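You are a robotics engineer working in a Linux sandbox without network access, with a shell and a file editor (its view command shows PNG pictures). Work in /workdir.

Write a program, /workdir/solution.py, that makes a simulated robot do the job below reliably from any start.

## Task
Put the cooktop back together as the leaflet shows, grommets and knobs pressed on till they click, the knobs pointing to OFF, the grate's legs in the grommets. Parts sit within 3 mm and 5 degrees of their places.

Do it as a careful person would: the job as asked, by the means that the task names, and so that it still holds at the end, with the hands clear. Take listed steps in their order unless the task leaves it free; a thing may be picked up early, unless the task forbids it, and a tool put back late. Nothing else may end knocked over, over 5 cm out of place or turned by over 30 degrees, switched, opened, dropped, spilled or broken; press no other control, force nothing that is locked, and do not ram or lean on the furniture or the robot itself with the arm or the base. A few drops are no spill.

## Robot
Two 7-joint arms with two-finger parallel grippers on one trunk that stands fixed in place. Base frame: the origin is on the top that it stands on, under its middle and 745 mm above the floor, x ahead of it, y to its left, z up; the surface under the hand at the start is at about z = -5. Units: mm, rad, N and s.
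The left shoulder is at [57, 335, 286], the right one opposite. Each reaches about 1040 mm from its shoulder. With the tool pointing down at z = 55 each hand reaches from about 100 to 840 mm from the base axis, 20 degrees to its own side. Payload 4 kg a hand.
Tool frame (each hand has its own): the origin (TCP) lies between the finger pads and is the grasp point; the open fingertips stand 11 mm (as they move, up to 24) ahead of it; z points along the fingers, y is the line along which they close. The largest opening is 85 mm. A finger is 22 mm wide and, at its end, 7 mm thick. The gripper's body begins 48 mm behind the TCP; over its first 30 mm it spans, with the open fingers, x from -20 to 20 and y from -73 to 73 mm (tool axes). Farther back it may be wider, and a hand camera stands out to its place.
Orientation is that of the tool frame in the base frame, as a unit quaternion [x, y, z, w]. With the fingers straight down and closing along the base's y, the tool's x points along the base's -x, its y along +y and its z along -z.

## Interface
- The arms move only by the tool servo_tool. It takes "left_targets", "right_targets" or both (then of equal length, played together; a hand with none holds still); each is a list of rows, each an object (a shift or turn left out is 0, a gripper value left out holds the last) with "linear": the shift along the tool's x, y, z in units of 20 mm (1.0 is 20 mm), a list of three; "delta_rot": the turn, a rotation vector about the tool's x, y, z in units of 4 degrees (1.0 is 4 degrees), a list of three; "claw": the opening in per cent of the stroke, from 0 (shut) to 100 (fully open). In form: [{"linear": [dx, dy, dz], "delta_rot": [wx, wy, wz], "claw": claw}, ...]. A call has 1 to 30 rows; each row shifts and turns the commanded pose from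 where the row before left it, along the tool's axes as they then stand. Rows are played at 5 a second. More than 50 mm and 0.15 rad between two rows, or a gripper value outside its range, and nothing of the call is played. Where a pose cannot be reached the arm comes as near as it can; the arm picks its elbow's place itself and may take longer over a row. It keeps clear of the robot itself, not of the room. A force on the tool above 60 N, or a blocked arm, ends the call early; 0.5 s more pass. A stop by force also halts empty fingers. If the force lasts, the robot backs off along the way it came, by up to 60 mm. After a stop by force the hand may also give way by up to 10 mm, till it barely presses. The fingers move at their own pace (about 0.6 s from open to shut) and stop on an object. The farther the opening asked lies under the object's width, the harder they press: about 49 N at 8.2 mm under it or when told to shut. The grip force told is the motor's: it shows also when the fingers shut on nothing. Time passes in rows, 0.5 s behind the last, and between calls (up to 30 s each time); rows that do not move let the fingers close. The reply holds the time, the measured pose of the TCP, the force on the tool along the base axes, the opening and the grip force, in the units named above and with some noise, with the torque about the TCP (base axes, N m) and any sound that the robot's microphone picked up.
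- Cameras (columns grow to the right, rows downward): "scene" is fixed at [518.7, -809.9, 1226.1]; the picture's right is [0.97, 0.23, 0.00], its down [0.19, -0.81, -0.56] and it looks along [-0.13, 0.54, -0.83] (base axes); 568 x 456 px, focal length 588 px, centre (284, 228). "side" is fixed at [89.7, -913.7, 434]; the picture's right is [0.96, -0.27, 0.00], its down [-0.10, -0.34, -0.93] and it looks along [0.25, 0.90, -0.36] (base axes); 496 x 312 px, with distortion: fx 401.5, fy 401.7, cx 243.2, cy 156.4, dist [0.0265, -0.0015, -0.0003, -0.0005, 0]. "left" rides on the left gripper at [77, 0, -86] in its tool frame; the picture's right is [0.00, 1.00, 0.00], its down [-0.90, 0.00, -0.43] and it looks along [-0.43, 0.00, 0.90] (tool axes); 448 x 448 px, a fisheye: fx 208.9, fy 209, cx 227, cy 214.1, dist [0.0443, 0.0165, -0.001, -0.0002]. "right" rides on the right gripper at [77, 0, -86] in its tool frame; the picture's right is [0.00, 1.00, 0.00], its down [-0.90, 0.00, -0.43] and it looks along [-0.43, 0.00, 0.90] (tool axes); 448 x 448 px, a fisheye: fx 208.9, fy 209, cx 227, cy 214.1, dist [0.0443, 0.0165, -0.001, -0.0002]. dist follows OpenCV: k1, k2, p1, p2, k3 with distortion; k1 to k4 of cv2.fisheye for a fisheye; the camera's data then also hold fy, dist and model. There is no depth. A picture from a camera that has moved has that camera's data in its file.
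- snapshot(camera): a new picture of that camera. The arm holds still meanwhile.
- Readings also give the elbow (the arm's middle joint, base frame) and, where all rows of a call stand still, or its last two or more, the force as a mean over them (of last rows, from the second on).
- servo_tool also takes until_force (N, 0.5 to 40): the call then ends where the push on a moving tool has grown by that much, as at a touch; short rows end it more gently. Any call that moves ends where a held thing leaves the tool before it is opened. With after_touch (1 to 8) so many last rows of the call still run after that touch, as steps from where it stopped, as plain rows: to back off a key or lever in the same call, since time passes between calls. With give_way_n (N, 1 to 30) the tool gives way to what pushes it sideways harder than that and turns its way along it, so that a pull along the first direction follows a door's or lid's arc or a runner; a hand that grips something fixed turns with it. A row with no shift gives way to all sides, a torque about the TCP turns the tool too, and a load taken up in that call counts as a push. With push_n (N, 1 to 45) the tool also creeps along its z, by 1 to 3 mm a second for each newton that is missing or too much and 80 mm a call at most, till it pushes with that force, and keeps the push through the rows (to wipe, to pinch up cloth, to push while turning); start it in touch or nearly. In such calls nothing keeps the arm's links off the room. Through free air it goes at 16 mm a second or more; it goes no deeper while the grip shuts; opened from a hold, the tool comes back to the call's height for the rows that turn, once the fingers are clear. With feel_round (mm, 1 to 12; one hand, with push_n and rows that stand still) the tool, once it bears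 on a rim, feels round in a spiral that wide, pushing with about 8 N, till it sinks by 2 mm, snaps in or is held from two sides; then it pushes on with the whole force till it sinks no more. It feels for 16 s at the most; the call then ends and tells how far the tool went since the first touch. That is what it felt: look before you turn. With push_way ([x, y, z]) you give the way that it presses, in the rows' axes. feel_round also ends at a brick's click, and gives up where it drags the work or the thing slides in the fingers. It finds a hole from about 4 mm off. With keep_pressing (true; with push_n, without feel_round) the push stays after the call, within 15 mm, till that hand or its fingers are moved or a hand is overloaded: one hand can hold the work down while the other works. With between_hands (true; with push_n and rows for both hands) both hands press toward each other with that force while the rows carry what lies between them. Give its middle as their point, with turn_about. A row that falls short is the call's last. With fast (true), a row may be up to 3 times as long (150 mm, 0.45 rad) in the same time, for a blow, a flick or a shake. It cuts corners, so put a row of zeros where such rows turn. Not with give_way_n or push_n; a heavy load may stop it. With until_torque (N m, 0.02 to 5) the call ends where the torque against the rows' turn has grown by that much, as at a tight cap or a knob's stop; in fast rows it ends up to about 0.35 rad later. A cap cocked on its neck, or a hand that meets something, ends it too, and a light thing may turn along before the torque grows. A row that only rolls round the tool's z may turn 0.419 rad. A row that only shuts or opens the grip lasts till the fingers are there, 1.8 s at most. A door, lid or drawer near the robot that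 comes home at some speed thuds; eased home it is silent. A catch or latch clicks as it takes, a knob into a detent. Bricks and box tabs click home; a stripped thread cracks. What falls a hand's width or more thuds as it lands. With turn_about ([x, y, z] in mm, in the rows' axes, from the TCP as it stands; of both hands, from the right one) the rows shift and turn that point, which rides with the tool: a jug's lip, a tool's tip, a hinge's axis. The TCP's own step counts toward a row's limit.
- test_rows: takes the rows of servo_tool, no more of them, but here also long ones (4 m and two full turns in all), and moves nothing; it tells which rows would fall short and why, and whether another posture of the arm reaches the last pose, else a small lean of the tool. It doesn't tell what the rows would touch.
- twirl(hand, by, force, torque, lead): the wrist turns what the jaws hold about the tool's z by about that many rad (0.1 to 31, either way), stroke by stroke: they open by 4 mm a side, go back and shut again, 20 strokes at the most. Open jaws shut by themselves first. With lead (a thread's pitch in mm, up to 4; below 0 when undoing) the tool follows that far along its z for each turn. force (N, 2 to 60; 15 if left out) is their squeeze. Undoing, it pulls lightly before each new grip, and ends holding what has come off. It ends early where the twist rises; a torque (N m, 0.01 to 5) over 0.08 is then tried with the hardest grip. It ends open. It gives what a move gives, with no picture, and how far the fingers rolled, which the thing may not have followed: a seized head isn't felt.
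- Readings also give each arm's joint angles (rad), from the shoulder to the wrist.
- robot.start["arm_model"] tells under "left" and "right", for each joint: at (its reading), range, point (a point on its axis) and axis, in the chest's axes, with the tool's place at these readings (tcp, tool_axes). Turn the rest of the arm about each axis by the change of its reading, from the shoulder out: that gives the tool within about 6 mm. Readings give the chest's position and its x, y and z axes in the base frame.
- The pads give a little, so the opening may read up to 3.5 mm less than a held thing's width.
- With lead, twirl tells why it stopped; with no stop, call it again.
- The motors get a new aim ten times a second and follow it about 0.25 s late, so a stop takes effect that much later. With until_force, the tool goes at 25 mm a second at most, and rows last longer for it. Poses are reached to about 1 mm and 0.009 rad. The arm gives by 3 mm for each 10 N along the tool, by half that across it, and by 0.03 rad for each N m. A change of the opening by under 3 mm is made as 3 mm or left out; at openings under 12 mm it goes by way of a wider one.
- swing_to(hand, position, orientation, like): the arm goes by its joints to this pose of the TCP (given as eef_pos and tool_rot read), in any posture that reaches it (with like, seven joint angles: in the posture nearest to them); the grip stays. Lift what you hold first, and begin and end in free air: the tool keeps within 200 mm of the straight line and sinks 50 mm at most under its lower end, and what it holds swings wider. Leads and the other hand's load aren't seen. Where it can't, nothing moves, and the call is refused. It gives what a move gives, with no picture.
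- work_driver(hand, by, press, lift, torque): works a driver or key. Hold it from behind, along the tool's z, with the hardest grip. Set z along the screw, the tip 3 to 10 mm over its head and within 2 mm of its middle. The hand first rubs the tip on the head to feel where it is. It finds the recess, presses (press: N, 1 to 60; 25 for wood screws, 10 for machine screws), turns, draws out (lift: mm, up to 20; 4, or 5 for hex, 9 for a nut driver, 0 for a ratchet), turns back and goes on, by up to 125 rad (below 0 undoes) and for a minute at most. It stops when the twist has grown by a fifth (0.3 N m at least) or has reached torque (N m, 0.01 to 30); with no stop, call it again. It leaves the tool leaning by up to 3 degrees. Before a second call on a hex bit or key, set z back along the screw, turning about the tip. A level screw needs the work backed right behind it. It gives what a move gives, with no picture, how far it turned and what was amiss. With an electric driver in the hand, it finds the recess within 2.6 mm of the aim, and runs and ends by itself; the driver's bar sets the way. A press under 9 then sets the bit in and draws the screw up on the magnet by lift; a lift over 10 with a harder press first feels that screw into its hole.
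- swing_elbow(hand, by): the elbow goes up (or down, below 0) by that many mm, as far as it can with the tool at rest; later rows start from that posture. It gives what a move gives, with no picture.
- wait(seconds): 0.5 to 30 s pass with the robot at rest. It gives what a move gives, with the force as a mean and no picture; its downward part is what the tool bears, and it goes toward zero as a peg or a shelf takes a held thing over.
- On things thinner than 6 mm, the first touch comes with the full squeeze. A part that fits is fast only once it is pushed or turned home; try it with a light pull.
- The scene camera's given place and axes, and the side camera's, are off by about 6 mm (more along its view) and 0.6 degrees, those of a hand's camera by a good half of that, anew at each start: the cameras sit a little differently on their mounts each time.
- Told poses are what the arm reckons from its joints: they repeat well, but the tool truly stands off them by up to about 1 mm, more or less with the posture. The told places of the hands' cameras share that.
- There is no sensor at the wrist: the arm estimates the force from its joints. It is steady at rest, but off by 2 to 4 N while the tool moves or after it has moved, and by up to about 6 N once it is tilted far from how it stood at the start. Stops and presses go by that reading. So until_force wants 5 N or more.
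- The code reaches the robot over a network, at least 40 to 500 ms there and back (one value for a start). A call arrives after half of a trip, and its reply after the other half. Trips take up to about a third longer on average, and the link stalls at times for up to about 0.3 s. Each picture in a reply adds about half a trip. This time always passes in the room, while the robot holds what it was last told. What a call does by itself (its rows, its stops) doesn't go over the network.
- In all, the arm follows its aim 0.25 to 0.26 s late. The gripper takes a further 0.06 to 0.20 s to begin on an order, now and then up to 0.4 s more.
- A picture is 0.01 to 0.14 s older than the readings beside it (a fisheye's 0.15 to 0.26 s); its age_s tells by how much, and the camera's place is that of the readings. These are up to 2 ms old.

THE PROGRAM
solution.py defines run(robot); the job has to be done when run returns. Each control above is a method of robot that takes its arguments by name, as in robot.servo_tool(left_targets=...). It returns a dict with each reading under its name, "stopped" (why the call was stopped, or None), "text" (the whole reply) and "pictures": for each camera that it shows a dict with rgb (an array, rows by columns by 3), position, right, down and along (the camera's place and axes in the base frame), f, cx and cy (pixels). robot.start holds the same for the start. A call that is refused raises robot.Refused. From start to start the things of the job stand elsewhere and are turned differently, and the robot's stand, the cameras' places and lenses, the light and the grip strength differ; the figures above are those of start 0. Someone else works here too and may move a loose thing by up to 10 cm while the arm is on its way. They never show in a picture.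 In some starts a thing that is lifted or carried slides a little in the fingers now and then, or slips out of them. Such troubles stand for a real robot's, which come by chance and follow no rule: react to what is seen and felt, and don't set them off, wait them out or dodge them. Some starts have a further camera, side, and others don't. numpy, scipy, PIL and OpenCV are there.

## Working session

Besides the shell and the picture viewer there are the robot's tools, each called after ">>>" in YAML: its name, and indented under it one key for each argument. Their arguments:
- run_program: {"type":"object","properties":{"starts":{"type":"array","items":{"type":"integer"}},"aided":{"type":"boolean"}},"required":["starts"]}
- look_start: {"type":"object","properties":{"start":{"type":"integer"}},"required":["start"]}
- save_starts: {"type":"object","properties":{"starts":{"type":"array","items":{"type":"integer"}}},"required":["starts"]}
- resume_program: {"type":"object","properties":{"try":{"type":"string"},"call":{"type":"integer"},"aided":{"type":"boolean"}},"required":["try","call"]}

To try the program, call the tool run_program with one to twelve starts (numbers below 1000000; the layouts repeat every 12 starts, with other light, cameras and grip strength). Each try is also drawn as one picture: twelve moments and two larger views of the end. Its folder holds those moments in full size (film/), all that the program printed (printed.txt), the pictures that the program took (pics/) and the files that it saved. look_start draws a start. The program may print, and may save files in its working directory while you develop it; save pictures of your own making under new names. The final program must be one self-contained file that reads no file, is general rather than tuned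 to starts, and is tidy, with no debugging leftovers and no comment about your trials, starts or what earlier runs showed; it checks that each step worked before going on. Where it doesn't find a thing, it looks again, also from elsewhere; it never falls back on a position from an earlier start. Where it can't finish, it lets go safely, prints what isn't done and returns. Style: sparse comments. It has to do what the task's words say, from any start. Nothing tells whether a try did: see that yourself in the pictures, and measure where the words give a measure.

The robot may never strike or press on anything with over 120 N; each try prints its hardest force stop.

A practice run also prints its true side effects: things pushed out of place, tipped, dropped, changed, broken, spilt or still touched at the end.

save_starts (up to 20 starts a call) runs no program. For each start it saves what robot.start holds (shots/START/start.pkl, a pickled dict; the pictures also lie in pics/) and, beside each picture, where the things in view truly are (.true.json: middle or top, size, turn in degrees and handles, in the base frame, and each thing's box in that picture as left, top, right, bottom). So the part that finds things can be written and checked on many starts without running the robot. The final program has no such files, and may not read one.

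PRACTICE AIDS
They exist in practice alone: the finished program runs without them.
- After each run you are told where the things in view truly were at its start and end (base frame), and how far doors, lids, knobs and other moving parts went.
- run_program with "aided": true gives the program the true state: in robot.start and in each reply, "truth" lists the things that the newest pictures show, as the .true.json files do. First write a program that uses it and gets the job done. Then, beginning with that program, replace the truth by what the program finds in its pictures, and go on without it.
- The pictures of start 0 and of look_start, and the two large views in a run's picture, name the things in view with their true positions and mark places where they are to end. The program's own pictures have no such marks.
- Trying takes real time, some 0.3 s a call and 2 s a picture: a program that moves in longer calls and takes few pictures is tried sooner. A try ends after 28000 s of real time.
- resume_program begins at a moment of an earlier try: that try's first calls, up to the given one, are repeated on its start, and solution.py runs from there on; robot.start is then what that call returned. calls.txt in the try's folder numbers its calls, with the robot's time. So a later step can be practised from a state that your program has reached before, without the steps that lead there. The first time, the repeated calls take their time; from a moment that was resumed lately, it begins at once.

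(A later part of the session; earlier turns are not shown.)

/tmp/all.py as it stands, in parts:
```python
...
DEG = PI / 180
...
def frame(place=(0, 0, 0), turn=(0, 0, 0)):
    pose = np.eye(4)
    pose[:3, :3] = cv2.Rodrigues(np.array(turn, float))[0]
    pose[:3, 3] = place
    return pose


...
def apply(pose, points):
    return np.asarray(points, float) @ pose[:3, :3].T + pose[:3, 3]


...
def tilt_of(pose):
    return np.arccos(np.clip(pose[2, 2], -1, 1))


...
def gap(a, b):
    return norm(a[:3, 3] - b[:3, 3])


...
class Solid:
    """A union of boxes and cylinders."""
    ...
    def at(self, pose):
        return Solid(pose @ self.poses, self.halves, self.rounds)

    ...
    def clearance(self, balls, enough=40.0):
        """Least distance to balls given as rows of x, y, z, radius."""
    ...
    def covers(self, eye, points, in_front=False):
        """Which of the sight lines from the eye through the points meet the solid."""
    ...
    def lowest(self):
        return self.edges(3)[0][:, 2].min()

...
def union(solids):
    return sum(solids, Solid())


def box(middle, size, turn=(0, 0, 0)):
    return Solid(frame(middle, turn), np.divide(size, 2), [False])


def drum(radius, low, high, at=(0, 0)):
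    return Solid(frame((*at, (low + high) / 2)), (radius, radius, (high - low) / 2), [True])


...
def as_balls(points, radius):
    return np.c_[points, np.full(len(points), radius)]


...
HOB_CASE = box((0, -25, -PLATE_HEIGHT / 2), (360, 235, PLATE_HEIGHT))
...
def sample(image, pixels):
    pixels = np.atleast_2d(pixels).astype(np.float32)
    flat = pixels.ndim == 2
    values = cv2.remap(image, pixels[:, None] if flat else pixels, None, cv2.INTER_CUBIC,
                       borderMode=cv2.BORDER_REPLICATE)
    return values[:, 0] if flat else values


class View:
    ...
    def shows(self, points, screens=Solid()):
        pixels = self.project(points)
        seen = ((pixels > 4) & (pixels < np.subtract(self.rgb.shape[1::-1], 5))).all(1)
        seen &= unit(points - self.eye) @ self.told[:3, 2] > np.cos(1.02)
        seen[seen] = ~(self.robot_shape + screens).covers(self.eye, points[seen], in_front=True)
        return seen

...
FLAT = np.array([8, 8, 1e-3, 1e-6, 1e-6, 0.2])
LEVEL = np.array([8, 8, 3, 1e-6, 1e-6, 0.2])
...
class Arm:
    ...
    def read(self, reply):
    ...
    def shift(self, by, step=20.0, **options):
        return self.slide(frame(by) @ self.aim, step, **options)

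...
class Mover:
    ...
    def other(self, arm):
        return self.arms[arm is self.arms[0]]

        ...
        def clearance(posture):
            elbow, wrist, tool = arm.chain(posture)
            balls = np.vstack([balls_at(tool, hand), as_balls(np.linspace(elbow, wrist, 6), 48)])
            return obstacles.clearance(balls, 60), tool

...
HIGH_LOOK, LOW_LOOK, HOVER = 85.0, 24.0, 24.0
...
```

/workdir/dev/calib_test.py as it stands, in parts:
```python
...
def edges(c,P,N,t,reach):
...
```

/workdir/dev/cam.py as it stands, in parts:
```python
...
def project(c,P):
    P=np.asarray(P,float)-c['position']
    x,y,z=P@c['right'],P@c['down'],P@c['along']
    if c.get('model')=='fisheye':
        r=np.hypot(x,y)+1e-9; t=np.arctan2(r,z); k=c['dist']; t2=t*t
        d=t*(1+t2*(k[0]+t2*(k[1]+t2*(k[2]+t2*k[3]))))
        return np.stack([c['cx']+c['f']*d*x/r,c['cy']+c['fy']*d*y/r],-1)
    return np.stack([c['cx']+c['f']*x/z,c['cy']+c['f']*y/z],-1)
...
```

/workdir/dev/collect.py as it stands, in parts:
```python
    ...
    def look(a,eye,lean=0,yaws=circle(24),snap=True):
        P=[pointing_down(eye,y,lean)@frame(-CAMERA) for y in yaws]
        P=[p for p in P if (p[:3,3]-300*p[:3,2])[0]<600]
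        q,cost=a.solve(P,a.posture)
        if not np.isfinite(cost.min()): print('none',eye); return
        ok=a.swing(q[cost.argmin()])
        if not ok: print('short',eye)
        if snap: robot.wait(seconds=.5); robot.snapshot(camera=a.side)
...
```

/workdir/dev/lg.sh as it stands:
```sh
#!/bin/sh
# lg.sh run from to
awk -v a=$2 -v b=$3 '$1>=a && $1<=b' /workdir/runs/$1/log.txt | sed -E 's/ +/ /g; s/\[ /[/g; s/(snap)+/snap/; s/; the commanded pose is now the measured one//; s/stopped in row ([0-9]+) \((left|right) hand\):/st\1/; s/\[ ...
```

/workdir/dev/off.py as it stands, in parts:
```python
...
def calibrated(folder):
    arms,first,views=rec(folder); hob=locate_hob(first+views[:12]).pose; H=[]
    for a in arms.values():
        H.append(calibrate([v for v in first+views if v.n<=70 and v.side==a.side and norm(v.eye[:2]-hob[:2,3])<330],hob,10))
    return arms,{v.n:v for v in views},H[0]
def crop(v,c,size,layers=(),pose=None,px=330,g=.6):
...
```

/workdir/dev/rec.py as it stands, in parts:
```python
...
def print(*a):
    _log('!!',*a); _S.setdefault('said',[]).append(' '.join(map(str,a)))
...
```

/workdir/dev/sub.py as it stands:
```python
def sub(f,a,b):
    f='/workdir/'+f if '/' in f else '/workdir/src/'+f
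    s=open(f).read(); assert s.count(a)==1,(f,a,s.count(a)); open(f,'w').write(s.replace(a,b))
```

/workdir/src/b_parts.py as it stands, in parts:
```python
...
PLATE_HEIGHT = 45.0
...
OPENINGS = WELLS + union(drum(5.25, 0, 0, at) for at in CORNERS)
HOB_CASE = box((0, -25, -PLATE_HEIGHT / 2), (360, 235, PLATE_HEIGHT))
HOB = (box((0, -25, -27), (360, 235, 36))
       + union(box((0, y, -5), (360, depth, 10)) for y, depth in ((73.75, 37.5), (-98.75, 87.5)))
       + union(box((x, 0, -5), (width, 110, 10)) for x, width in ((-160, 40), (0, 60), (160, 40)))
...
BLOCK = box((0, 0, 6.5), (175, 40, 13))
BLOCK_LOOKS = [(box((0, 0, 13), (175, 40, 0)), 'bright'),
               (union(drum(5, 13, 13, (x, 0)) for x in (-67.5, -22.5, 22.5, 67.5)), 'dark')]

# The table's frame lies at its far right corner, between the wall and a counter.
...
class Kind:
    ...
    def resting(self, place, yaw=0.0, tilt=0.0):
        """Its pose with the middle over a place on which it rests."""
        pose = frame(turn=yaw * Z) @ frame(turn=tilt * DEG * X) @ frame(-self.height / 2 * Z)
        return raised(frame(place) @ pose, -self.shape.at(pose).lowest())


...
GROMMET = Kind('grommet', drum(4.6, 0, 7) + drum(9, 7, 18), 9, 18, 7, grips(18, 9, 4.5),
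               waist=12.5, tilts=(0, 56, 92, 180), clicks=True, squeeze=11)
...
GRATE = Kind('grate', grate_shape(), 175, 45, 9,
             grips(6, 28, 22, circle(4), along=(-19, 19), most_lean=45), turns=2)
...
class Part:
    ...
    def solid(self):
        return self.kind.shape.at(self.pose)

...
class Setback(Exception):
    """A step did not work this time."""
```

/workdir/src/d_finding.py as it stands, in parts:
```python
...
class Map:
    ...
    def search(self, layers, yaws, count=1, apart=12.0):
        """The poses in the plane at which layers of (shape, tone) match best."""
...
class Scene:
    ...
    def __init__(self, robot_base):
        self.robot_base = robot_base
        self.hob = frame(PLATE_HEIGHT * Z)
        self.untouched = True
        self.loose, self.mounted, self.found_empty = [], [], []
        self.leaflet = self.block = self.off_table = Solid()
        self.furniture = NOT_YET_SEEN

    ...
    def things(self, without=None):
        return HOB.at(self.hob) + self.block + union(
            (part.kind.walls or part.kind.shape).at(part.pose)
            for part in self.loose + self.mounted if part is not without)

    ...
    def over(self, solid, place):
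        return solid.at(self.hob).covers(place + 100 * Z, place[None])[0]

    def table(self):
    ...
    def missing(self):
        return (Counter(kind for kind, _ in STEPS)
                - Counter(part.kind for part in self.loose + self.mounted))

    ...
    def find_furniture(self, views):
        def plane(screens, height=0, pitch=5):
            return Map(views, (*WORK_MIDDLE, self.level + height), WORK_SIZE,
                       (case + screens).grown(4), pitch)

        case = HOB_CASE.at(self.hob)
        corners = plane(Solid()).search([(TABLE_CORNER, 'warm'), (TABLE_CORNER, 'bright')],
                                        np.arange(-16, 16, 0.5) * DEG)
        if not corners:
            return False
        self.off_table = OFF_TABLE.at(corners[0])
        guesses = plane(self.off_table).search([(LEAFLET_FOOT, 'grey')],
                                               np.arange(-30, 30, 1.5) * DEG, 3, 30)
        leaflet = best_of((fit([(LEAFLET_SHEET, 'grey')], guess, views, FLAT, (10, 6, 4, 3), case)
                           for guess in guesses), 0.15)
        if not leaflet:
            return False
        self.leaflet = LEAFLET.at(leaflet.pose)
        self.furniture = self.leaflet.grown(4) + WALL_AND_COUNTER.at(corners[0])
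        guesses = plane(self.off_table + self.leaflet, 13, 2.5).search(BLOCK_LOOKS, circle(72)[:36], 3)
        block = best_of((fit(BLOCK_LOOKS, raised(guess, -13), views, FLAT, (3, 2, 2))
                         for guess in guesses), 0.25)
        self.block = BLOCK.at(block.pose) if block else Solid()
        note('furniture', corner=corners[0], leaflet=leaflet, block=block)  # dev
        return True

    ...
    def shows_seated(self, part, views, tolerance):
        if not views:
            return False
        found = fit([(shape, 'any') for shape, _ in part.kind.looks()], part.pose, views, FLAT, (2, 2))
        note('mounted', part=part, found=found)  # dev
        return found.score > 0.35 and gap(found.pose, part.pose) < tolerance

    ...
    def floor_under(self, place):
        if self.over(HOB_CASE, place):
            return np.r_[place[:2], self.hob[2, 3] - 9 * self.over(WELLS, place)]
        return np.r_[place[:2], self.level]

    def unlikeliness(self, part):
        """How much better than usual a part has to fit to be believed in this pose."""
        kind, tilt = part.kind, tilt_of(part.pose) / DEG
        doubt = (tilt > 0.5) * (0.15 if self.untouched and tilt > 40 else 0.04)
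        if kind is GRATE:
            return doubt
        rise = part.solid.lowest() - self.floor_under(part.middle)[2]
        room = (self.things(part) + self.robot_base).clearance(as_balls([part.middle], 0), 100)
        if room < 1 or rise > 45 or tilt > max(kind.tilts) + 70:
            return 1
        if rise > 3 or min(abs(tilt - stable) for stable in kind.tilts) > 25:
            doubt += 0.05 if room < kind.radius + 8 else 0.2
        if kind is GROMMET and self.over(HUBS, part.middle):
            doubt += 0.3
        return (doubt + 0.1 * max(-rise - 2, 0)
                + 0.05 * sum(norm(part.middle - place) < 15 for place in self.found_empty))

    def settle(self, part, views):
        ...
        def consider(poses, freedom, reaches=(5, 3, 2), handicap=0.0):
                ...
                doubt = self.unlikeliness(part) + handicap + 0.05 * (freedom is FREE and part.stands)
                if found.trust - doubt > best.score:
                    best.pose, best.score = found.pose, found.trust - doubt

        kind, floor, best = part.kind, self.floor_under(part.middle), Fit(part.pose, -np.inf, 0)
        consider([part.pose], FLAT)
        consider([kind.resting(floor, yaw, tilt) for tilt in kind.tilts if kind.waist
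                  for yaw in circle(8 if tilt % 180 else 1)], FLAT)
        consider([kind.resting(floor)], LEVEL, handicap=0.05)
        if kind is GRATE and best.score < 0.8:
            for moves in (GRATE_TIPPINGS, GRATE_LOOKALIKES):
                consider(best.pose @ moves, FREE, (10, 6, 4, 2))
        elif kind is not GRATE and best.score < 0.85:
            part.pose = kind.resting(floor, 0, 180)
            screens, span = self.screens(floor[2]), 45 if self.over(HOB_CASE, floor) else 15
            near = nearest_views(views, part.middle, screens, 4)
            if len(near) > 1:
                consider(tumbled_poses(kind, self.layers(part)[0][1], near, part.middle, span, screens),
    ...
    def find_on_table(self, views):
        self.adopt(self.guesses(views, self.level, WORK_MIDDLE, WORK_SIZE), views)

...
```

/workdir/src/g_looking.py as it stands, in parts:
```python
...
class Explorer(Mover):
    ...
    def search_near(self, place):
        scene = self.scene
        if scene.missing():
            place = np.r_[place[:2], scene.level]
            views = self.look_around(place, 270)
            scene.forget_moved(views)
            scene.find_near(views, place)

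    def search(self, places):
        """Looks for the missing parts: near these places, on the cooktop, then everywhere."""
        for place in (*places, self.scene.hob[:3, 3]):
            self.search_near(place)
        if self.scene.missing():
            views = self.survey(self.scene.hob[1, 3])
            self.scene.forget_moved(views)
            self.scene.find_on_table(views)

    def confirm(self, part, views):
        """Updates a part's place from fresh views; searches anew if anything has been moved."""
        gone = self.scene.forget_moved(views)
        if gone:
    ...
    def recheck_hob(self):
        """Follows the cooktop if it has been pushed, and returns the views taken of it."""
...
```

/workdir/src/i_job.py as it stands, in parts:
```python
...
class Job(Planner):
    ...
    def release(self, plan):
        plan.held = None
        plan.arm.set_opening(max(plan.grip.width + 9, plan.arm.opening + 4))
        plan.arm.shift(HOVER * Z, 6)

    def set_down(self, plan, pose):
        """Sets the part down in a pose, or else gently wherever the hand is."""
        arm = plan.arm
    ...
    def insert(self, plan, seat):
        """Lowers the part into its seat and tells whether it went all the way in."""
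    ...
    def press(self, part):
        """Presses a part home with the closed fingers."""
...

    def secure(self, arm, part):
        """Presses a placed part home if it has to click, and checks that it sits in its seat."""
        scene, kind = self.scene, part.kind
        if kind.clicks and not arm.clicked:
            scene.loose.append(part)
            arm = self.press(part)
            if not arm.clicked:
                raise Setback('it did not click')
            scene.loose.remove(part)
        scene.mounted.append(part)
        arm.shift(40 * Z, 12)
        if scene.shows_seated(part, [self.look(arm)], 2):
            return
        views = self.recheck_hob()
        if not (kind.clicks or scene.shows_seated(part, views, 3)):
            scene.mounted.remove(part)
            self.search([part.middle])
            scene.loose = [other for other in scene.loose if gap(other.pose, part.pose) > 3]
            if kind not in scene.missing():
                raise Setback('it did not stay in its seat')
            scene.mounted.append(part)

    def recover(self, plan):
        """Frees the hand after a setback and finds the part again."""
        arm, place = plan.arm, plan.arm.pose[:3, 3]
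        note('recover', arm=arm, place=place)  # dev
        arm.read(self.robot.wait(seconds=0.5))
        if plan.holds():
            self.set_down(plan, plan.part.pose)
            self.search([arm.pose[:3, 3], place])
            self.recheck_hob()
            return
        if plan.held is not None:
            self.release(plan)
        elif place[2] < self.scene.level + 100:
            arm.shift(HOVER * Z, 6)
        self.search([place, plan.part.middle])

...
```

```bash
cd /workdir && cat dev/off.py; cat dev/case_test.py dev/cases.py dev/survey_test.py
```

```text
# offline helpers
import sys,glob,pickle,time
sys.path.insert(0,'/workdir/dev')
from cam import grid,gam
import layouts
src=''.join(open(f).read() for f in sorted(glob.glob('/workdir/src/*.py')))
open('/tmp/all.py','w').write(src)
exec(compile(src,'/tmp/all.py','exec'))
np.set_printoptions(precision=2,suppress=True,linewidth=170)
class Fake:
    def __init__(s,start): s.start=start
def rec(folder):
    start,log=pickle.load(open(f'/workdir/runs/{folder}/rec.pkl','rb'))
    arms={s:Arm(Fake(start),s) for s in('left','right')}
    def mk(side,pic,rd):
        for a in arms.values(): a.read(rd)
        a=arms[side];o=arms['left' if side=='right' else 'right']
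        v=View(pic,a.mount,TRUNK+a.shape(a.posture,Solid())+o.shape(o.posture)+finger_shape(a.opening).at(a.pose)); v.side=side; v.tool=a.pose; v.n=rd.get("n",0); v.opening=a.opening
        return v
    first=[mk(s,start['pictures'][s],start) for s in arms]
    views=[mk(c,p,r) for c,p,r,t in log]
    for v,l in zip(views,log): v.truth=l[3]
    return arms,first,views
def note(*a,**k): pass
NAMES={'grate grommet':GROMMET,'drip ring':RING,'large burner crown':LARGE_CROWN,'small burner crown':SMALL_CROWN,'large burner cap':LARGE_CAP,'small burner cap':SMALL_CAP,'gas knob':KNOB,'pan grate':GRATE}
def calibrated(folder):
    arms,first,views=rec(folder); hob=locate_hob(first+views[:12]).pose; H=[]
    for a in arms.values():
        H.append(calibrate([v for v in first+views if v.n<=70 and v.side==a.side and norm(v.eye[:2]-hob[:2,3])<330],hob,10))
    return arms,{v.n:v for v in views},H[0]
def crop(v,c,size,layers=(),pose=None,px=330,g=.6):
    d=unit(np.array(c,float)-v.eye);u=unit(np.cross(v.told[:3,1],d));w=np.cross(d,u)
    a=(np.arange(px)+.5)/px*size-size/2
    im=gam(np.clip(sample(v.rgb,v.project(c+a[None,:,None]*u+a[:,None,None]*w)),0,255),g).copy()
    for sh,tone in layers:
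        P=apply(pose,sh.outline(apply(inv(pose),v.eye),size/40)[0]);ok=v.shows(P)
        R=P-v.eye;R=R/(R@d)[:,None]*norm(c-v.eye)
        for r,o in zip(R,ok): cv2.circle(im,(int((r@u/size+.5)*px),int((r@w/size+.5)*px)),1,(0,255,0) if o else (255,0,0),-1)
    return im
from cases import *
import off
def one(key):
    c=load()[key];K=[k for k in NAMES.values() if k.name==c['kind']][0];vs=[unpack(p) for p in c['views']]
    mid=np.mean([v.eye for v in vs],0);hob=c['hob']
    sc=Scene(TRUNK+union(drum(56,-10,300,(57,y)) for y in(335,-335)));sc.hob=hob;sc.untouched=False;sc.mounted=[Part(k,hob@frame(p)) for k,p in STEPS[:c['done']]]
    T=[t for t in c['truth'] if t['name'] in NAMES and not any(p.kind is NAMES[t['name']] and norm(p.middle-t['centre'])<5 for p in sc.mounted)]
    if not any(NAMES[t['name']] is K for t in T): return '-'
    t=min([t for t in T if NAMES[t['name']] is K],key=lambda t:norm(mid[:2]-t['centre'][:2]))
    for u in T:
        if u is not t: k=NAMES[u['name']];sc.loose.append(Part(k,k.resting((*u['centre'][:2],sc.level),u['yaw']*DEG)))
    for k in (sc.missing()-Counter([K])).elements(): sc.loose.append(Part(k,frame((3000,0,0))))
    cand=[];where=[];off.note=lambda w,**k: where.append((float(k['score']),k['part'].middle)) or cand.append((k['score'],norm(k['part'].middle-t['centre'])));t0=time.time()
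    sc.find_near(vs,np.r_[mid[:2],sc.level])
    p=sc.loose[-1] if not sc.missing() else None
    if p and len(sys.argv)>1: cv2.imwrite(f'/workdir/view/case{key[1]}.png',np.hstack([crop(v,p.middle,K.radius*4.5,K.looks(p.pose),p.pose) for v in vs])[...,::-1])
    if len(sys.argv)>1: print([(round(s,2),np.round(apply(inv(hob),m)).tolist()) for s,m in where if s>.5])
    false=max([s for s,d in cand if d>20],default=0)
    return f"{key[0][9:]}/{key[1]} {K.name} t{t['tilt']} "+(f"-> t{tilt_of(p.pose)/DEG:.0f} e{norm(p.middle-t['centre']):.1f}" if p else 'NONE')+f" s{max([s for s,d in cand if d<20],default=0):.2f} f{false:.2f} {time.time()-t0:.0f}s"
if __name__=='__main__':
    from multiprocessing import Pool
    keys=[k for k in load() if not sys.argv[1:] or str(k[1]) in sys.argv[1:] or k[0][:3] in sys.argv[1:]]
    print(' | '.join(Pool(2).map(one,keys,1)))
# collects views taken after each loss, with truth
from off import *
import os
def pack(v): return (v.picture,v.mount,v.robot_shape.poses,v.robot_shape.halves,v.robot_shape.rounds)
def unpack(p): return View(p[0],p[1],Solid(*p[2:]))
def load(): return pickle.load(open('/workdir/dev/cases.pkl','rb')) if os.path.exists('/workdir/dev/cases.pkl') else {}
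if __name__=='__main__':
    C=load()
    for f in sorted(glob.glob(f'/workdir/runs/{sys.argv[1]}_start*')):
        if os.path.getsize(f+'/log.txt')<1000: continue
        r=os.path.basename(f);arms,V,hob=calibrated(r);done=0;L=open(f+'/log.txt').read().splitlines();last=-9
        for i,l in enumerate(L):
            w=l.split()
            if '=====' in l: kind=l.split('=====')[1].split('[')[0].strip();m=False
            if w[2]=='mounted' and not m: done+=1;m=True
            if 'did not stay' in l: done-=1
            if 'INJECTED' in l and w[2]=='>>' or w[2]=='down' or ('left the tool' in l and w[2]=='>>'):
                n=int(w[0]);vs=[V[k] for k in sorted(V) if k>n][:3 if r<'017' else 4]
                C[r,n]=dict(kind=kind,done=done,hob=hob,views=[pack(v) for v in vs],truth=vs[-1].truth)
    pickle.dump(C,open('/workdir/dev/cases.pkl','wb'));print(len(C))
from off import *
import off
def one(r):
    n=int(r.split('start')[1]);arms,V,hob=calibrated(r);T=[t for k,v in V.items() if k<75 for t in v.truth];out=[r]
    N=int([l for l in open(f'/workdir/runs/{r}/log.txt') if ' explored ' in l][0].split()[0])
    def note(w,**k):
        if w=='candidate':
            p=k['part'];t=min((t for t in T if NAMES.get(t['name']) is p.kind),key=lambda t:norm(p.middle-t['centre']));d=norm(p.middle-t['centre'])
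            if k['taken']: out.append(f"{p.kind.name[0]+p.kind.name[-2:]}{k['score']*100:.0f}"+(f" ERR {d:.1f} tilt {tilt_of(p.pose)/DEG:.0f}/{t['tilt']}" if d>2.5 or abs(tilt_of(p.pose)/DEG-t['tilt'])>5 else ''))
            elif k['score']>.5 and d>6: out.append(f"[{p.kind.name}{k['score']*100:.0f}]")
    off.note=note;V=[v for k,v in V.items() if k<=N];t0=time.time()
    sc=Scene(TRUNK+union(a.column() for a in arms.values()));sc.hob=hob;sc.find_furniture(V);sc.find_on_table(V)
    return ' '.join(out)+f" {[k.name for k in sc.missing()]} {time.time()-t0:.0f}s"
if __name__=='__main__':
    from multiprocessing import Pool
    R=[f.split('/')[-1] for a in sys.argv[1:] for f in sorted(glob.glob(f'/workdir/runs/{a}*'))]
    print('\n'.join(Pool(2).map(one,R,1)))
```

```bash
cd /workdir/dev && cat > t.py <<'EOF'
from off import *
arms,V,hob=calibrated('023_start56')
def near(c,lo,hi,k):
    c=np.array(c,float);vs=[v for n,v in V.items() if lo<=n<=hi and v.shows(c[None],HOB_CASE.at(hob))[0]]
    return sorted(vs,key=lambda v:norm(v.eye-c))[:k]
a=near((457,255,10),0,75,2)+near((457,255,10),168,181,2)
b=near((228,128,3),220,236,2)+near((228,128,3),310,335,2)
print([v.n for v in a+b])
for n in (218,235,271,322,334):
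    v=V[max(k for k in V if k<=n)];print(v.n,[(t['centre'],t['tilt']) for t in v.truth if t['name']=='grate grommet' and t['centre'][2]<20],[(t['centre'],t['yaw'],t.get('size')) for t in v.truth if t['name']=='cooktop'])
im=np.vstack([np.hstack([crop(v,(457,255,10),70,px=300) for v in a]),np.hstack([crop(v,(228,128,3),90,px=300) for v in b])])
cv2.imwrite('/workdir/view/a.png',im[...,::-1])
EOF
python t.py; cd ..; dev/lg.sh 023_start56 168 236 165 | grep -E "confirm|gripped"
```

```text
[47, 15, 176, 173, 223, 229, 319, 325]
218 [([228.0, 127.0, 3.0], 90), ([235.0, 157.0, 4.0], 94)] [([337.0, -38.0, 24.0], -79.0, [360.0, 235.0, 58.0])]
235 [([228.0, 127.0, 3.0], 90), ([235.0, 157.0, 4.0], 94)] [([337.0, -38.0, 24.0], -79.0, [360.0, 235.0, 58.0])]
271 [([228.0, 127.0, 3.0], 90), ([257.0, 258.0, 3.0], 56)] [([337.0, -38.0, 24.0], -79.0, [360.0, 235.0, 58.0])]
322 [([228.0, 127.0, 3.0], 90)] [([337.0, -38.0, 24.0], -79.0, [360.0, 235.0, 58.0])]
334 [([228.0, 127.0, 3.0], 90)] [([337.0, -38.0, 24.0], -79.0, [360.0, 235.0, 58.0])]
 173 355 confirm fit 0.86/1.00 [-0.4 -0.2 -0. ] [-0. 0. -0.6] true[0.5 -1.6 -0.4] tilt 0/29
 176 361 confirm fit 0.82/1.00 [-0.2 -0.6 -0. ] [-0. 0. 4.6] true[0.7 -1. -0.4] tilt 0/29
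 179 368 gripped w 17.6 g 37.0 F[0.7 0. 3.5] snap true[-0.9 -0.3 -0. ] tilt 0/29
 223 452 confirm fit 0.20/0.45 [-2.2 6.2 0. ] [-0. -0. 36.2] true[-2.9 15.6 -0.2] tilt 94/93
```

View /workdir/view/a.png

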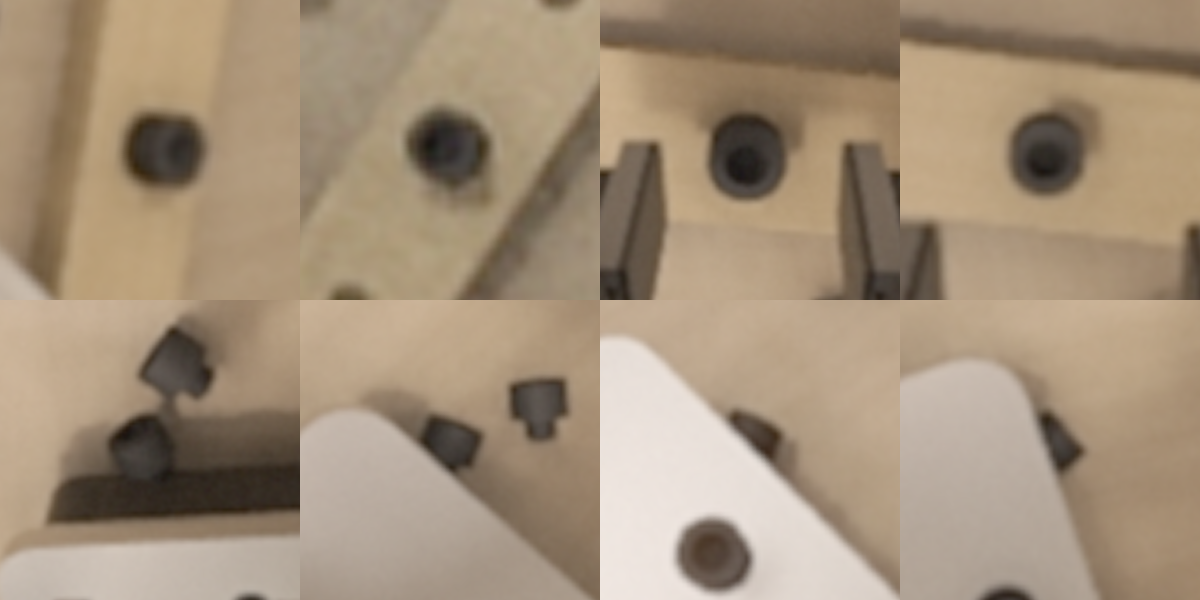

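```bash
cd /workdir/dev && cat > t.py <<'EOF'
from off import *
for r in ('023_start56','023_start58'):
  arms,V,hob=calibrated(r)
  V=[v for n,v in V.items() if n<290]
  for name,p0,d in(('-x',(-180,-25),(-1,0)),('+x',(180,-25),(1,0)),('-y',(0,-142.5),(0,-1)),('+y',(0,92.5),(0,1))):
    d=np.r_[d,0.];p0=np.r_[p0,-45.];t=np.cross(d,Z);res=[]
    for v in V:
        e=apply(inv(hob),v.eye)-p0
        if e@d/e[2]<.3 or norm(e)>520: continue
        s=np.arange(-16,12,.5);P=np.array([apply(hob,p0+a*t+s[:,None]*d) for a in range(-80,81,10)])
        ok=v.shows(P[:,32])
        if ok.sum()<6: continue
        prof=np.median(sample(v.tones['dark'],v.project(P[ok])),0);g=np.gradient(np.log(prof+.05))
        # upper edge of the dark band, as height on the plate's side
        z=np.arange(10,46,.5);P=np.array([apply(hob,p0+a*t+z[:,None]*Z) for a in range(-80,81,10)])
        g2=np.gradient(np.median(sample(v.tones['dark'],v.project(P[ok])),0))
        res.append((float(s[g.argmax()]),float(z[g2[:-12].argmax()])))
    print(r,name,res[:9])
EOF
python t.py
```

```text
023_start56 -x [(-8.5, 35.5), (-5.5, 35.5), (-10.5, 36.0), (-11.5, 36.5), (-10.5, 36.5), (-10.0, 36.0), (-10.5, 35.5), (-8.5, 36.5), (-9.0, 35.0)]
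023_start56 +x [(-2.0, 36.0), (-1.5, 35.5)]
023_start56 -y []
023_start56 +y [(-6.5, 36.0)]
023_start58 -x [(-4.0, 33.0), (-10.5, 36.5), (-11.5, 36.5), (-13.5, 36.5), (-12.5, 37.0), (11.0, 36.0), (9.5, 37.5), (10.5, 37.0), (-6.5, 36.5)]
023_start58 +x [(-10.5, 38.0), (-11.0, 38.0)]
023_start58 -y [(-10.5, 37.0), (-11.0, 37.0), (-10.5, 36.5)]
023_start58 +y [(-10.5, 36.5), (-10.5, 36.0)]
```

```bash
cd /workdir && dev/lg.sh 019_start30 75 215 150 | grep -E "touch|felt|pressed|mounted|hob"; python - <<'EOF'
import re,glob,numpy as np
# how far the grommet's true place moves between the end of insertion and the press
D=[]
for f in glob.glob('/workdir/runs/0*/log.txt'):
    L=open(f).read().splitlines()
    P=[(i,np.array(re.search(r'true\[(.*?)\]',l).group(1).split(),float)) for i,l in enumerate(L) if ' pressed ' in l and 'true[' in l]
    for (i,a),(j,b) in zip(P,P[1:]):
        if j==i+1: D.append((round(float(np.hypot(*(a-b)[:2])),1),f[14:26]))
print(len(D),sorted(D)[-8:])
EOF
```

```text
 86 172 hob 0.97/0.43 [0.06, -0.14, 0.04] 0.00
 88 177 touch w 16.3 g 27.0 F[1.2 -0.6 1.5] st8 h 7.0 true[1.7 -0.4 0.1] tilt 1/0
 89 181 felt w 16.3 g 27.3 F[0.1 -0.4 2.1] st6 h 1.7 true[2.2 0.5 -0.1] tilt 1/0
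 100 207 pressed w 0.0 g 32.6 F[-1.6 -8.5 25.6] h 1.5 true[-0.1 0.2 1.3] tilt 0/0
 101 210 pressed w 0.0 g 33.0 F[-0.9 -14.4 44.3] snap h 0.5 true[-0.1 0.2 0.3] tilt 0/0
 105 214 mounted fit 0.96/1.00 [0.2 -0.2 -0. ] [-0. -0. 0.9] true[-0.1 0.2 0.3] tilt 0/0
 122 237 hob 0.97/0.07 [0.02, 0.03, 0.0] -0.03
 124 241 touch w 16.3 g 27.5 F[-1.6 -0.5 -1.2] stopped in row 10 (right hand) h 6.3 true[0.6 0.6 -0. ] tilt 1/0
 125 258 felt w 16.6 g 29.0 F[-2.3 -0.3 9.3] h 1.9 true[0.9 0.5 0.6] tilt 1/0
 131 270 pressed w 0.0 g 32.7 F[-7.8 -7.6 25. ] snap h 0.5 true[0.4 -3.8 0.3] tilt 0/0
 135 274 mounted fit 0.95/1.00 [0.7 -4. -0. ] [-0. 0. 0.7] true[0.4 -3.8 0.3] tilt 0/0
 147 288 mounted fit 0.93/4.00 [0.8 -3.9 -0. ] [0. 0. 2.6] true[0.4 -3.8 0.3] tilt 0/0
 213 399 hob 0.97/0.39 [1.29, -5.21, -0.02] -0.88
 215 404 touch w 17.0 g 30.3 F[-0.3 -0.4 -0.2] st12 h 1.8 true[0.3 -0. -0.5] tilt 0/0
32 [(1.0, '020_start42/'), (1.0, '023_start54/'), (1.0, '023_start58/'), (1.0, '023_start63/'), (1.4, '020_start36/'), (1.4, '020_start45/'), (1.4, '022_start36/'), (1.4, '022_start48/')]
```

```bash
cd /workdir && (cd dev && python case_test.py > /tmp/cases_before.txt 2>&1); cat > /tmp/e3.py <<'EOF'
import sys; sys.path.insert(0,'/workdir/dev')
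from sub import sub
sub('b_parts.py','''HOB_CASE = box((0, -25, -PLATE_HEIGHT / 2), (360, 235, PLATE_HEIGHT))
HOB = (box((0, -25, -27), (360, 235, 36))
''','''HOB_BASE = box((0, -25, -27), (340, 215, 36))
HOB_CASE = box((0, -25, -4.5), (360, 235, 9)) + HOB_BASE
BESIDE_HOB = [(0, 150, 0), (240, -25, 0), (0, -200, 0), (-240, -25, 0)]
HOB = (HOB_BASE
''')
sub('b_parts.py','''BLOCK_LOOKS = [(box((0, 0, 13), (175, 40, 0)), 'bright'),
               (union(drum(5, 13, 13, (x, 0)) for x in (-67.5, -22.5, 22.5, 67.5)), 'dark')]
''','''BLOCK_HOLES = [(x, 0) for x in (-67.5, -22.5, 22.5, 67.5)]
BLOCK_LOOKS = [(box((0, 0, 13), (175, 40, 0)), 'bright'),
               (union(drum(5, 13, 13, at) for at in BLOCK_HOLES), 'dark')]
''')
sub('d_finding.py','''        return solid.at(self.hob).covers(place + 100 * Z, place[None])[0]
''','''        return (place[2] > self.hob[2, 3] - 15
                and solid.at(self.hob).covers(place + 100 * Z, place[None])[0])
''')
sub('d_finding.py','''        self.loose, self.mounted, self.found_empty = [], [], []
''','''        self.loose, self.mounted, self.found_empty, self.block_seats = [], [], [], []
''')
sub('d_finding.py','''        self.block = BLOCK.at(block.pose) if block else Solid()
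''','''        if block:
            self.block = BLOCK.at(block.pose)
            self.block_seats = [block.pose @ frame((*at, 6)) for at in BLOCK_HOLES]
''')
sub('d_finding.py','''        if kind is GRATE:
            return doubt
        rise = part.solid.lowest() - self.floor_under(part.middle)[2]
        room = (self.things(part) + self.robot_base).clearance(as_balls([part.middle], 0), 100)
        if room < 1 or rise > 45 or tilt > max(kind.tilts) + 70:
''','''        if kind is GRATE or (tilt < 5 and any(gap(seat, part.pose) < 3 for seat in self.block_seats)):
            return doubt
        others = self.things(part) + self.robot_base
        rise = part.solid.lowest() - self.floor_under(part.middle)[2]
        room = others.clearance(as_balls([part.middle], 0), 100)
        overlap = -others.clearance(as_balls(part.solid.edges(6)[0], 0))
        if room < 1 or rise > 45 or tilt > max(kind.tilts) + 70:
''')
sub('d_finding.py','''        return (doubt + 0.1 * max(-rise - 2, 0)
''','''        return (doubt + max(0.1 * (-rise - 2), 0.05 * (overlap - 2.5), 0)
''')
sub('d_finding.py','''        consider([kind.resting(floor)], LEVEL, handicap=0.05)
''','''        consider([seat for seat in self.block_seats
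                  if kind is GROMMET and norm(seat[:3, 3] - floor) < 15], FLAT)
        consider([kind.resting(floor)], LEVEL, handicap=0.05)
''')
sub('g_looking.py','''            self.scene.find_on_table(views)

    def confirm''','''            self.scene.find_on_table(views)
        for place in apply(self.scene.hob, BESIDE_HOB):
            self.search_near(place)

    def confirm''')
sub('g_looking.py','near these places, on the cooktop, then everywhere.','near these places, on the cooktop, everywhere, under its rim.')
s=open('/workdir/src/i_job.py').read()
a=s.index('    def secure(');b=s.index('    def recover(')
s=s[:a]+'''    def secure(self, arm, part):
        """Checks that a placed part sits in its seat, and presses it home if it has yet to click."""
        scene, kind = self.scene, part.kind
        locked = kind.clicks and arm.clicked
        scene.mounted.append(part)
        arm.shift(40 * Z, 12)
        if not (scene.shows_seated(part, [self.look(arm)], 2)
                or scene.shows_seated(part, self.recheck_hob(), 3) or locked):
            scene.mounted.remove(part)
            self.search([part.middle])
            scene.loose = [other for other in scene.loose if norm(other.middle - part.middle) > 3
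                           or tilt_of(other.pose) > 15 * DEG]
            if kind not in scene.missing():
                raise Setback('it did not stay in its seat')
            scene.mounted.append(part)
        if kind.clicks and not locked:
            scene.loose.append(scene.mounted.pop())
            self.press(part)
            scene.mounted.append(scene.loose.pop())

'''+s[b:]
open('/workdir/src/i_job.py','w').write(s)
sub('i_job.py','''        arm.shift(HOVER * Z, 6)
        return arm
''','''        arm.shift(HOVER * Z, 6)
        if not arm.clicked:
            raise Setback('it did not click')
''')
EOF
python /tmp/e3.py; cd dev; python cases.py 022; python cases.py 023; cat /tmp/cases_before.txt
```

```text
71
84
12/233 drip ring t0 -> t0 e0.9 s0.80 f0.27 6s | 12/409 small cap t0 -> t0 e0.7 s0.86 f0.00 1s | 12/522 knob t0 -> t0 e1.1 s0.94 f0.00 3s | 13/314 small crown t27 -> t31 e1.1 s0.77 f0.47 41s | 13/510 knob t128 -> t128 e1.0 s0.90 f0.46 15s | 14/118 grommet t90 -> t92 e0.6 s0.89 f0.00 1s | 14/272 grommet t56 -> t52 e1.0 s0.90 f0.00 1s | 14/332 grommet t90 -> t93 e0.5 s0.88 f0.00 1s | 14/577 grate t0 -> t0 e0.5 s0.90 f0.00 1s | 15/117 grommet t0 -> t0 e0.8 s0.65 f0.62 20s | 15/145 grommet t90 -> t91 e0.5 s0.90 f0.46 3s | 15/447 large crown t34 -> t35 e1.1 s0.72 f0.60 43s | 15/476 large crown t90 -> t90 e0.8 s0.73 f0.50 59s | 16/111 grommet t0 -> t0 e0.3 s0.95 f0.00 1s | 16/138 grommet t0 -> t0 e0.7 s0.94 f0.00 1s | 16/276 drip ring t0 -> t0 e0.5 s0.88 f0.00 0s | 16/362 large crown t35 -> t36 e0.6 s0.59 f0.54 54s | 19/82 grommet t90 -> t85 e2.0 s0.91 f0.45 2s | 19/171 grommet t90 -> t94 e1.7 s0.91 f0.00 1s | 19/244 grommet t90 -> t92 e1.0 s0.90 f0.00 0s | 19/277 grommet t90 -> t89 e0.7 s0.88 f0.00 0s | 19/352 drip ring t0 -> t0 e0.6 s0.90 f0.00 0s | 19/380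 drip ring t8 -> t6 e0.5 s0.70 f0.29 8s | 19/656 knob t0 -> t0 e1.1 s0.89 f0.00 3s | 20/86 grommet t0 -> t0 e0.8 s0.87 f0.00 1s | 20/147 grommet t0 -> t0 e1.3 s0.94 f0.00 1s | 20/274 drip ring t0 -> t0 e0.3 s0.78 f0.26 7s | 20/378 small crown t58 -> t60 e1.0 s0.68 f0.46 55s | 22/243 drip ring t9 -> t10 e0.7 s0.57 f0.24 2s | 22/355 large cap t180 -> t180 e1.5 s0.93 f0.00 1s | 22/569 knob t0 -> t0 e0.6 s0.90 f0.00 2s | 22/570 knob t0 -> t0 e0.6 s0.90 f0.00 2s | 24/423 grate t0 -> t0 e1.3 s0.89 f0.00 1s | 25/210 grommet t56 -> t54 e0.9 s0.90 f0.00 1s | - | 28/304 large crown t0 -> t0 e0.5 s0.81 f0.00 4s | 29/199 grommet t56 -> t53 e2.2 s0.88 f0.00 1s | 29/354 large crown t0 -> t0 e2.3 s0.83 f0.00 5s | 29/527 grate t8 -> t8 e1.7 s0.69 f0.16 4s | 30/178 grommet t90 -> t89 e0.5 s0.91 f0.20 2s | 31/151 grommet t0 -> t0 e1.0 s0.95 f0.00 1s | 31/422 grate t0 -> t0 e0.6 s0.91 f0.00 1s | 31/501 knob t0 -> t0 e59.9 s0.00 f0.90 2s | 32/385 small cap t0 -> t0 e1.7 s0.94 f0.00 1s | 34/242 drip ring t0 -> t0 e1.1 s0.95 f0.00 0s | 34/397 small cap t0 -> t0 e1.2 s0.95 f0.00 1s | 34/531 knob t0 -> t0 e0.9 s0.90 f0.00 2s | 29/185 grommet t56 -> t53 e1.5 s0.89 f0.00 1s | 29/222 grommet t56 -> t53 e1.3 s0.90 f0.00 1s | 29/300 drip ring t10 NONE s0.00 f0.24 8s | 29/686 knob t0 -> t0 e1.6 s0.94 f0.00 2s | 30/116 grommet t0 -> t0 e0.6 s0.92 f0.00 1s | 30/354 large cap t0 -> t0 e1.3 s0.91 f0.00 1s | 36/95 grommet t0 -> t0 e1.5 s0.96 f0.00 1s | 36/358 drip ring t0 -> t0 e0.9 s0.88 f0.00 0s | 39/80 grommet t90 -> t92 e1.3 s0.86 f0.00 1s | 39/215 grommet t56 -> t52 e1.8 s0.89 f0.00 1s | 39/390 large cap t0 -> t0 e0.9 s0.90 f0.00 1s | 42/418 grate t0 -> t0 e0.5 s0.89 f0.00 1s | 42/488 knob t0 -> t0 e0.7 s0.87 f0.00 4s | 42/555 knob t0 -> t0 e0.7 s0.95 f0.00 3s | 43/158 grommet t94 -> t93 e0.3 s0.89 f0.00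 1s | 43/218 grommet t94 -> t96 e0.9 s0.89 f0.00 1s | 43/312 grommet t56 -> t52 e1.4 s0.91 f0.00 1s
```

```bash
cd /workdir && python - <<'EOF'
import sys; sys.path.insert(0,'/workdir/dev')
from sub import sub
sub('i_job.py','''if norm(other.middle - part.middle) > 3
                           or tilt_of(other.pose) > 15 * DEG]''','''if norm(other.middle - part.middle) > 3]''')
EOF
cd dev; python case_test.py > /tmp/cases_after.txt; python - <<'EOF'
import re
a,b=([re.sub(r' \d+s$','',x.strip()) for x in open(f'/tmp/cases_{k}.txt').read().split('|')] for k in('before','after'))
for i,y in enumerate(b):
    if i>=len(a) or a[i]!=y: print(a[i] if i<len(a) else '','=>',y)
EOF
python survey_test.py 023_start56 020_start44 019_start32
```

```text
13/314 small crown t27 -> t31 e1.1 s0.77 f0.47 => 13/314 small crown t27 -> t29 e0.4 s0.79 f0.45
13/510 knob t128 -> t128 e1.0 s0.90 f0.46 => 13/510 knob t128 -> t128 e1.0 s0.89 f0.46
15/145 grommet t90 -> t91 e0.5 s0.90 f0.46 => 15/145 grommet t90 -> t91 e0.5 s0.90 f0.23
15/476 large crown t90 -> t90 e0.8 s0.73 f0.50 => 15/476 large crown t90 -> t90 e0.8 s0.73 f0.44
19/82 grommet t90 -> t85 e2.0 s0.91 f0.45 => 19/82 grommet t90 -> t85 e2.0 s0.91 f0.24
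19/352 drip ring t0 -> t0 e0.6 s0.90 f0.00 => 19/352 drip ring t0 -> t0 e0.6 s0.89 f0.00
30/178 grommet t90 -> t89 e0.5 s0.91 f0.20 => 30/178 grommet t90 -> t89 e0.5 s0.91 f0.17
 => 43/309 large crown t0 -> t0 e4.1 s0.85 f0.00
 => 43/506 knob t0 -> t0 e1.0 s0.83 f0.00
 => 50/120 grommet t90 -> t92 e0.8 s0.83 f0.71
 => 50/259 grommet t56 -> t53 e1.1 s0.92 f0.00
 => 50/485 grate t0 -> t0 e1.2 s0.90 f0.00
 => 53/187 grommet t56 -> t53 e0.7 s0.92 f0.00
 => 53/494 knob t0 -> t0 e0.7 s0.93 f0.00
 => 54/442 knob t0 -> t0 e0.5 s0.91 f0.00
 => 55/421 knob t0 -> t0 e60.2 s0.00 f0.92
 => 56/253 grommet t56 -> t53 e0.5 s0.91 f0.00
 => 56/286 grommet t90 -> t178 e61.3 s0.00 f0.78
 => 56/347 grommet t90 -> t161 e183.6 s0.00 f0.88
 => 56/822 grommet t90 -> t38 e5.1 s0.75 f0.45
 => 58/342 small crown t0 -> t0 e0.9 s0.89 f0.00
 => 58/511 knob t0 -> t0 e0.5 s0.94 f0.00
 => 58/577 knob t0 -> t0 e0.3 s0.94 f0.00
 => 64/301 small crown t41 -> t44 e1.1 s0.64 f0.42
 => 65/179 grommet t56 -> t53 e1.1 s0.91 f0.00
 => 65/254 grommet t90 -> t90 e0.1 s0.91 f0.00
 => 65/575 knob t0 -> t0 e0.9 s0.94 f0.00
023_start56 dng96 get94 lap94 get94 kob93 kob93 get93 dng91 get91 sap90 gte90 swn80 lwn72 [] 34s
020_start44 get95 kob95 get93 dng93 kob93 get93 lap91 gte91 sap89 get88 dng86 swn72 lwn70 [] 49s
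019_start32 get96 get95 dng95 get94 lap92 sap92 get92 kob92 gte90 kob88 dng88 swn80 lwn76 [] 32s
```

```bash
cd /workdir/dev; python case_test.py 347 822 120; python - <<'EOF'
import cv2,numpy as np
cv2.imwrite('/workdir/view/a.png',cv2.resize(np.vstack([cv2.imread(f'/workdir/view/case{k}.png') for k in(347,822)]),None,fx=.8,fy=.8))
EOF
cd ..; dev/lg.sh 023_start56 514 900 150 | grep -E "=====|!!|TAKEN|>>"
```

```text
50/120 grommet t90 -> t92 e0.8 s0.83 f0.71 4s | 56/347 grommet t90 -> t161 e183.6 s0.00 f0.88 2s | 56/822 grommet t90 -> t38 e5.1 s0.75 f0.45 17s
 514 1113 !! Setback with the grommet: none was found.
 526 1134 candidate grommet [262.2 98.3 56.1] tilt 163 0.89 TAKEN
 526 1134 ===== grommet [262.2 98.3 56.1] left yaw -73 lean -0 -> yaw 119 lean 71 open 34 cost 2.1
 542 1182 candidate grommet [228. 128.4 4.2] tilt 84 0.69 TAKEN
 543 1206 !! Setback with the grommet: a grommet was no longer in its place.
 555 1233 candidate grommet [178.9 -135.5 3.9] tilt 92 0.55 TAKEN
 555 1233 !! Setback with the grommet: the hands cannot get at it.
 555 1233 ===== grommet [178.9 -135.5 3.9] left yaw -141 lean -0 -> yaw 15 lean 0 open 34 cost 6.8
 587 1310 candidate grommet [389.6 129.3 54.7] tilt 52 0.53 TAKEN
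 587 1310 !! Setback with the grommet: it did not lie as expected.
 587 1310 ===== grommet [389.6 129.3 54.7] left yaw -161 lean 52 -> yaw 116 lean 0 open 34 cost 1.2
 693 1558 candidate grommet [484.2 224.3 2.6] tilt 66 0.54 TAKEN
 693 1558 !! Setback with the grommet: a grommet was no longer in its place.
 752 1716 !! Setback with the grommet: the hands cannot get at it.
 764 1738 candidate grommet [510.6 -253.6 5.6] tilt 85 0.68 TAKEN
 764 1738 ===== grommet [510.6 -253.6 5.6] right yaw -103 lean -0 -> yaw -121 lean 13 open 34 cost 6.9
 775 1786 !! Setback with the grommet: the hand did not get down to it.
 775 1786 ===== grommet [515.3 -260.8 5.6] right yaw 39 lean 15 -> yaw -164 lean -44 open 34 cost 11.6
 809 1860 candidate grommet [402.3 123.2 53.7] tilt 57 0.82 TAKEN
 809 1860 !! Setback with the grommet: it did not lie as expected.
 809 1860 ===== grommet [402.3 123.2 53.7] right yaw -77 lean 57 -> yaw 161 lean 0 open 34 cost 1.5
 822 1887 >> servo_tool None st3 the held thing left the tool
 857 1963 candidate grommet [225.5 130.2 3.3] tilt 28 0.72 TAKEN
 857 1963 !! Setback with the grommet: it slipped out of the fingers.
 869 2011 candidate grommet [227.4 127.8 3.8] tilt 90 0.73 TAKEN
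 869 2011 !! Setback with the grommet: the hands cannot get at it.
 881 2059 candidate grommet [459.5 -163.3 52. ] tilt 149 0.89 TAKEN
 881 2059 !! Setback with the grommet: the hands cannot get at it.
 881 2059 !! Stopped: the grommet could not be mounted. Not mounted: grommet, drip ring, drip ring, large crown, small crown, large cap, small cap, gr
```

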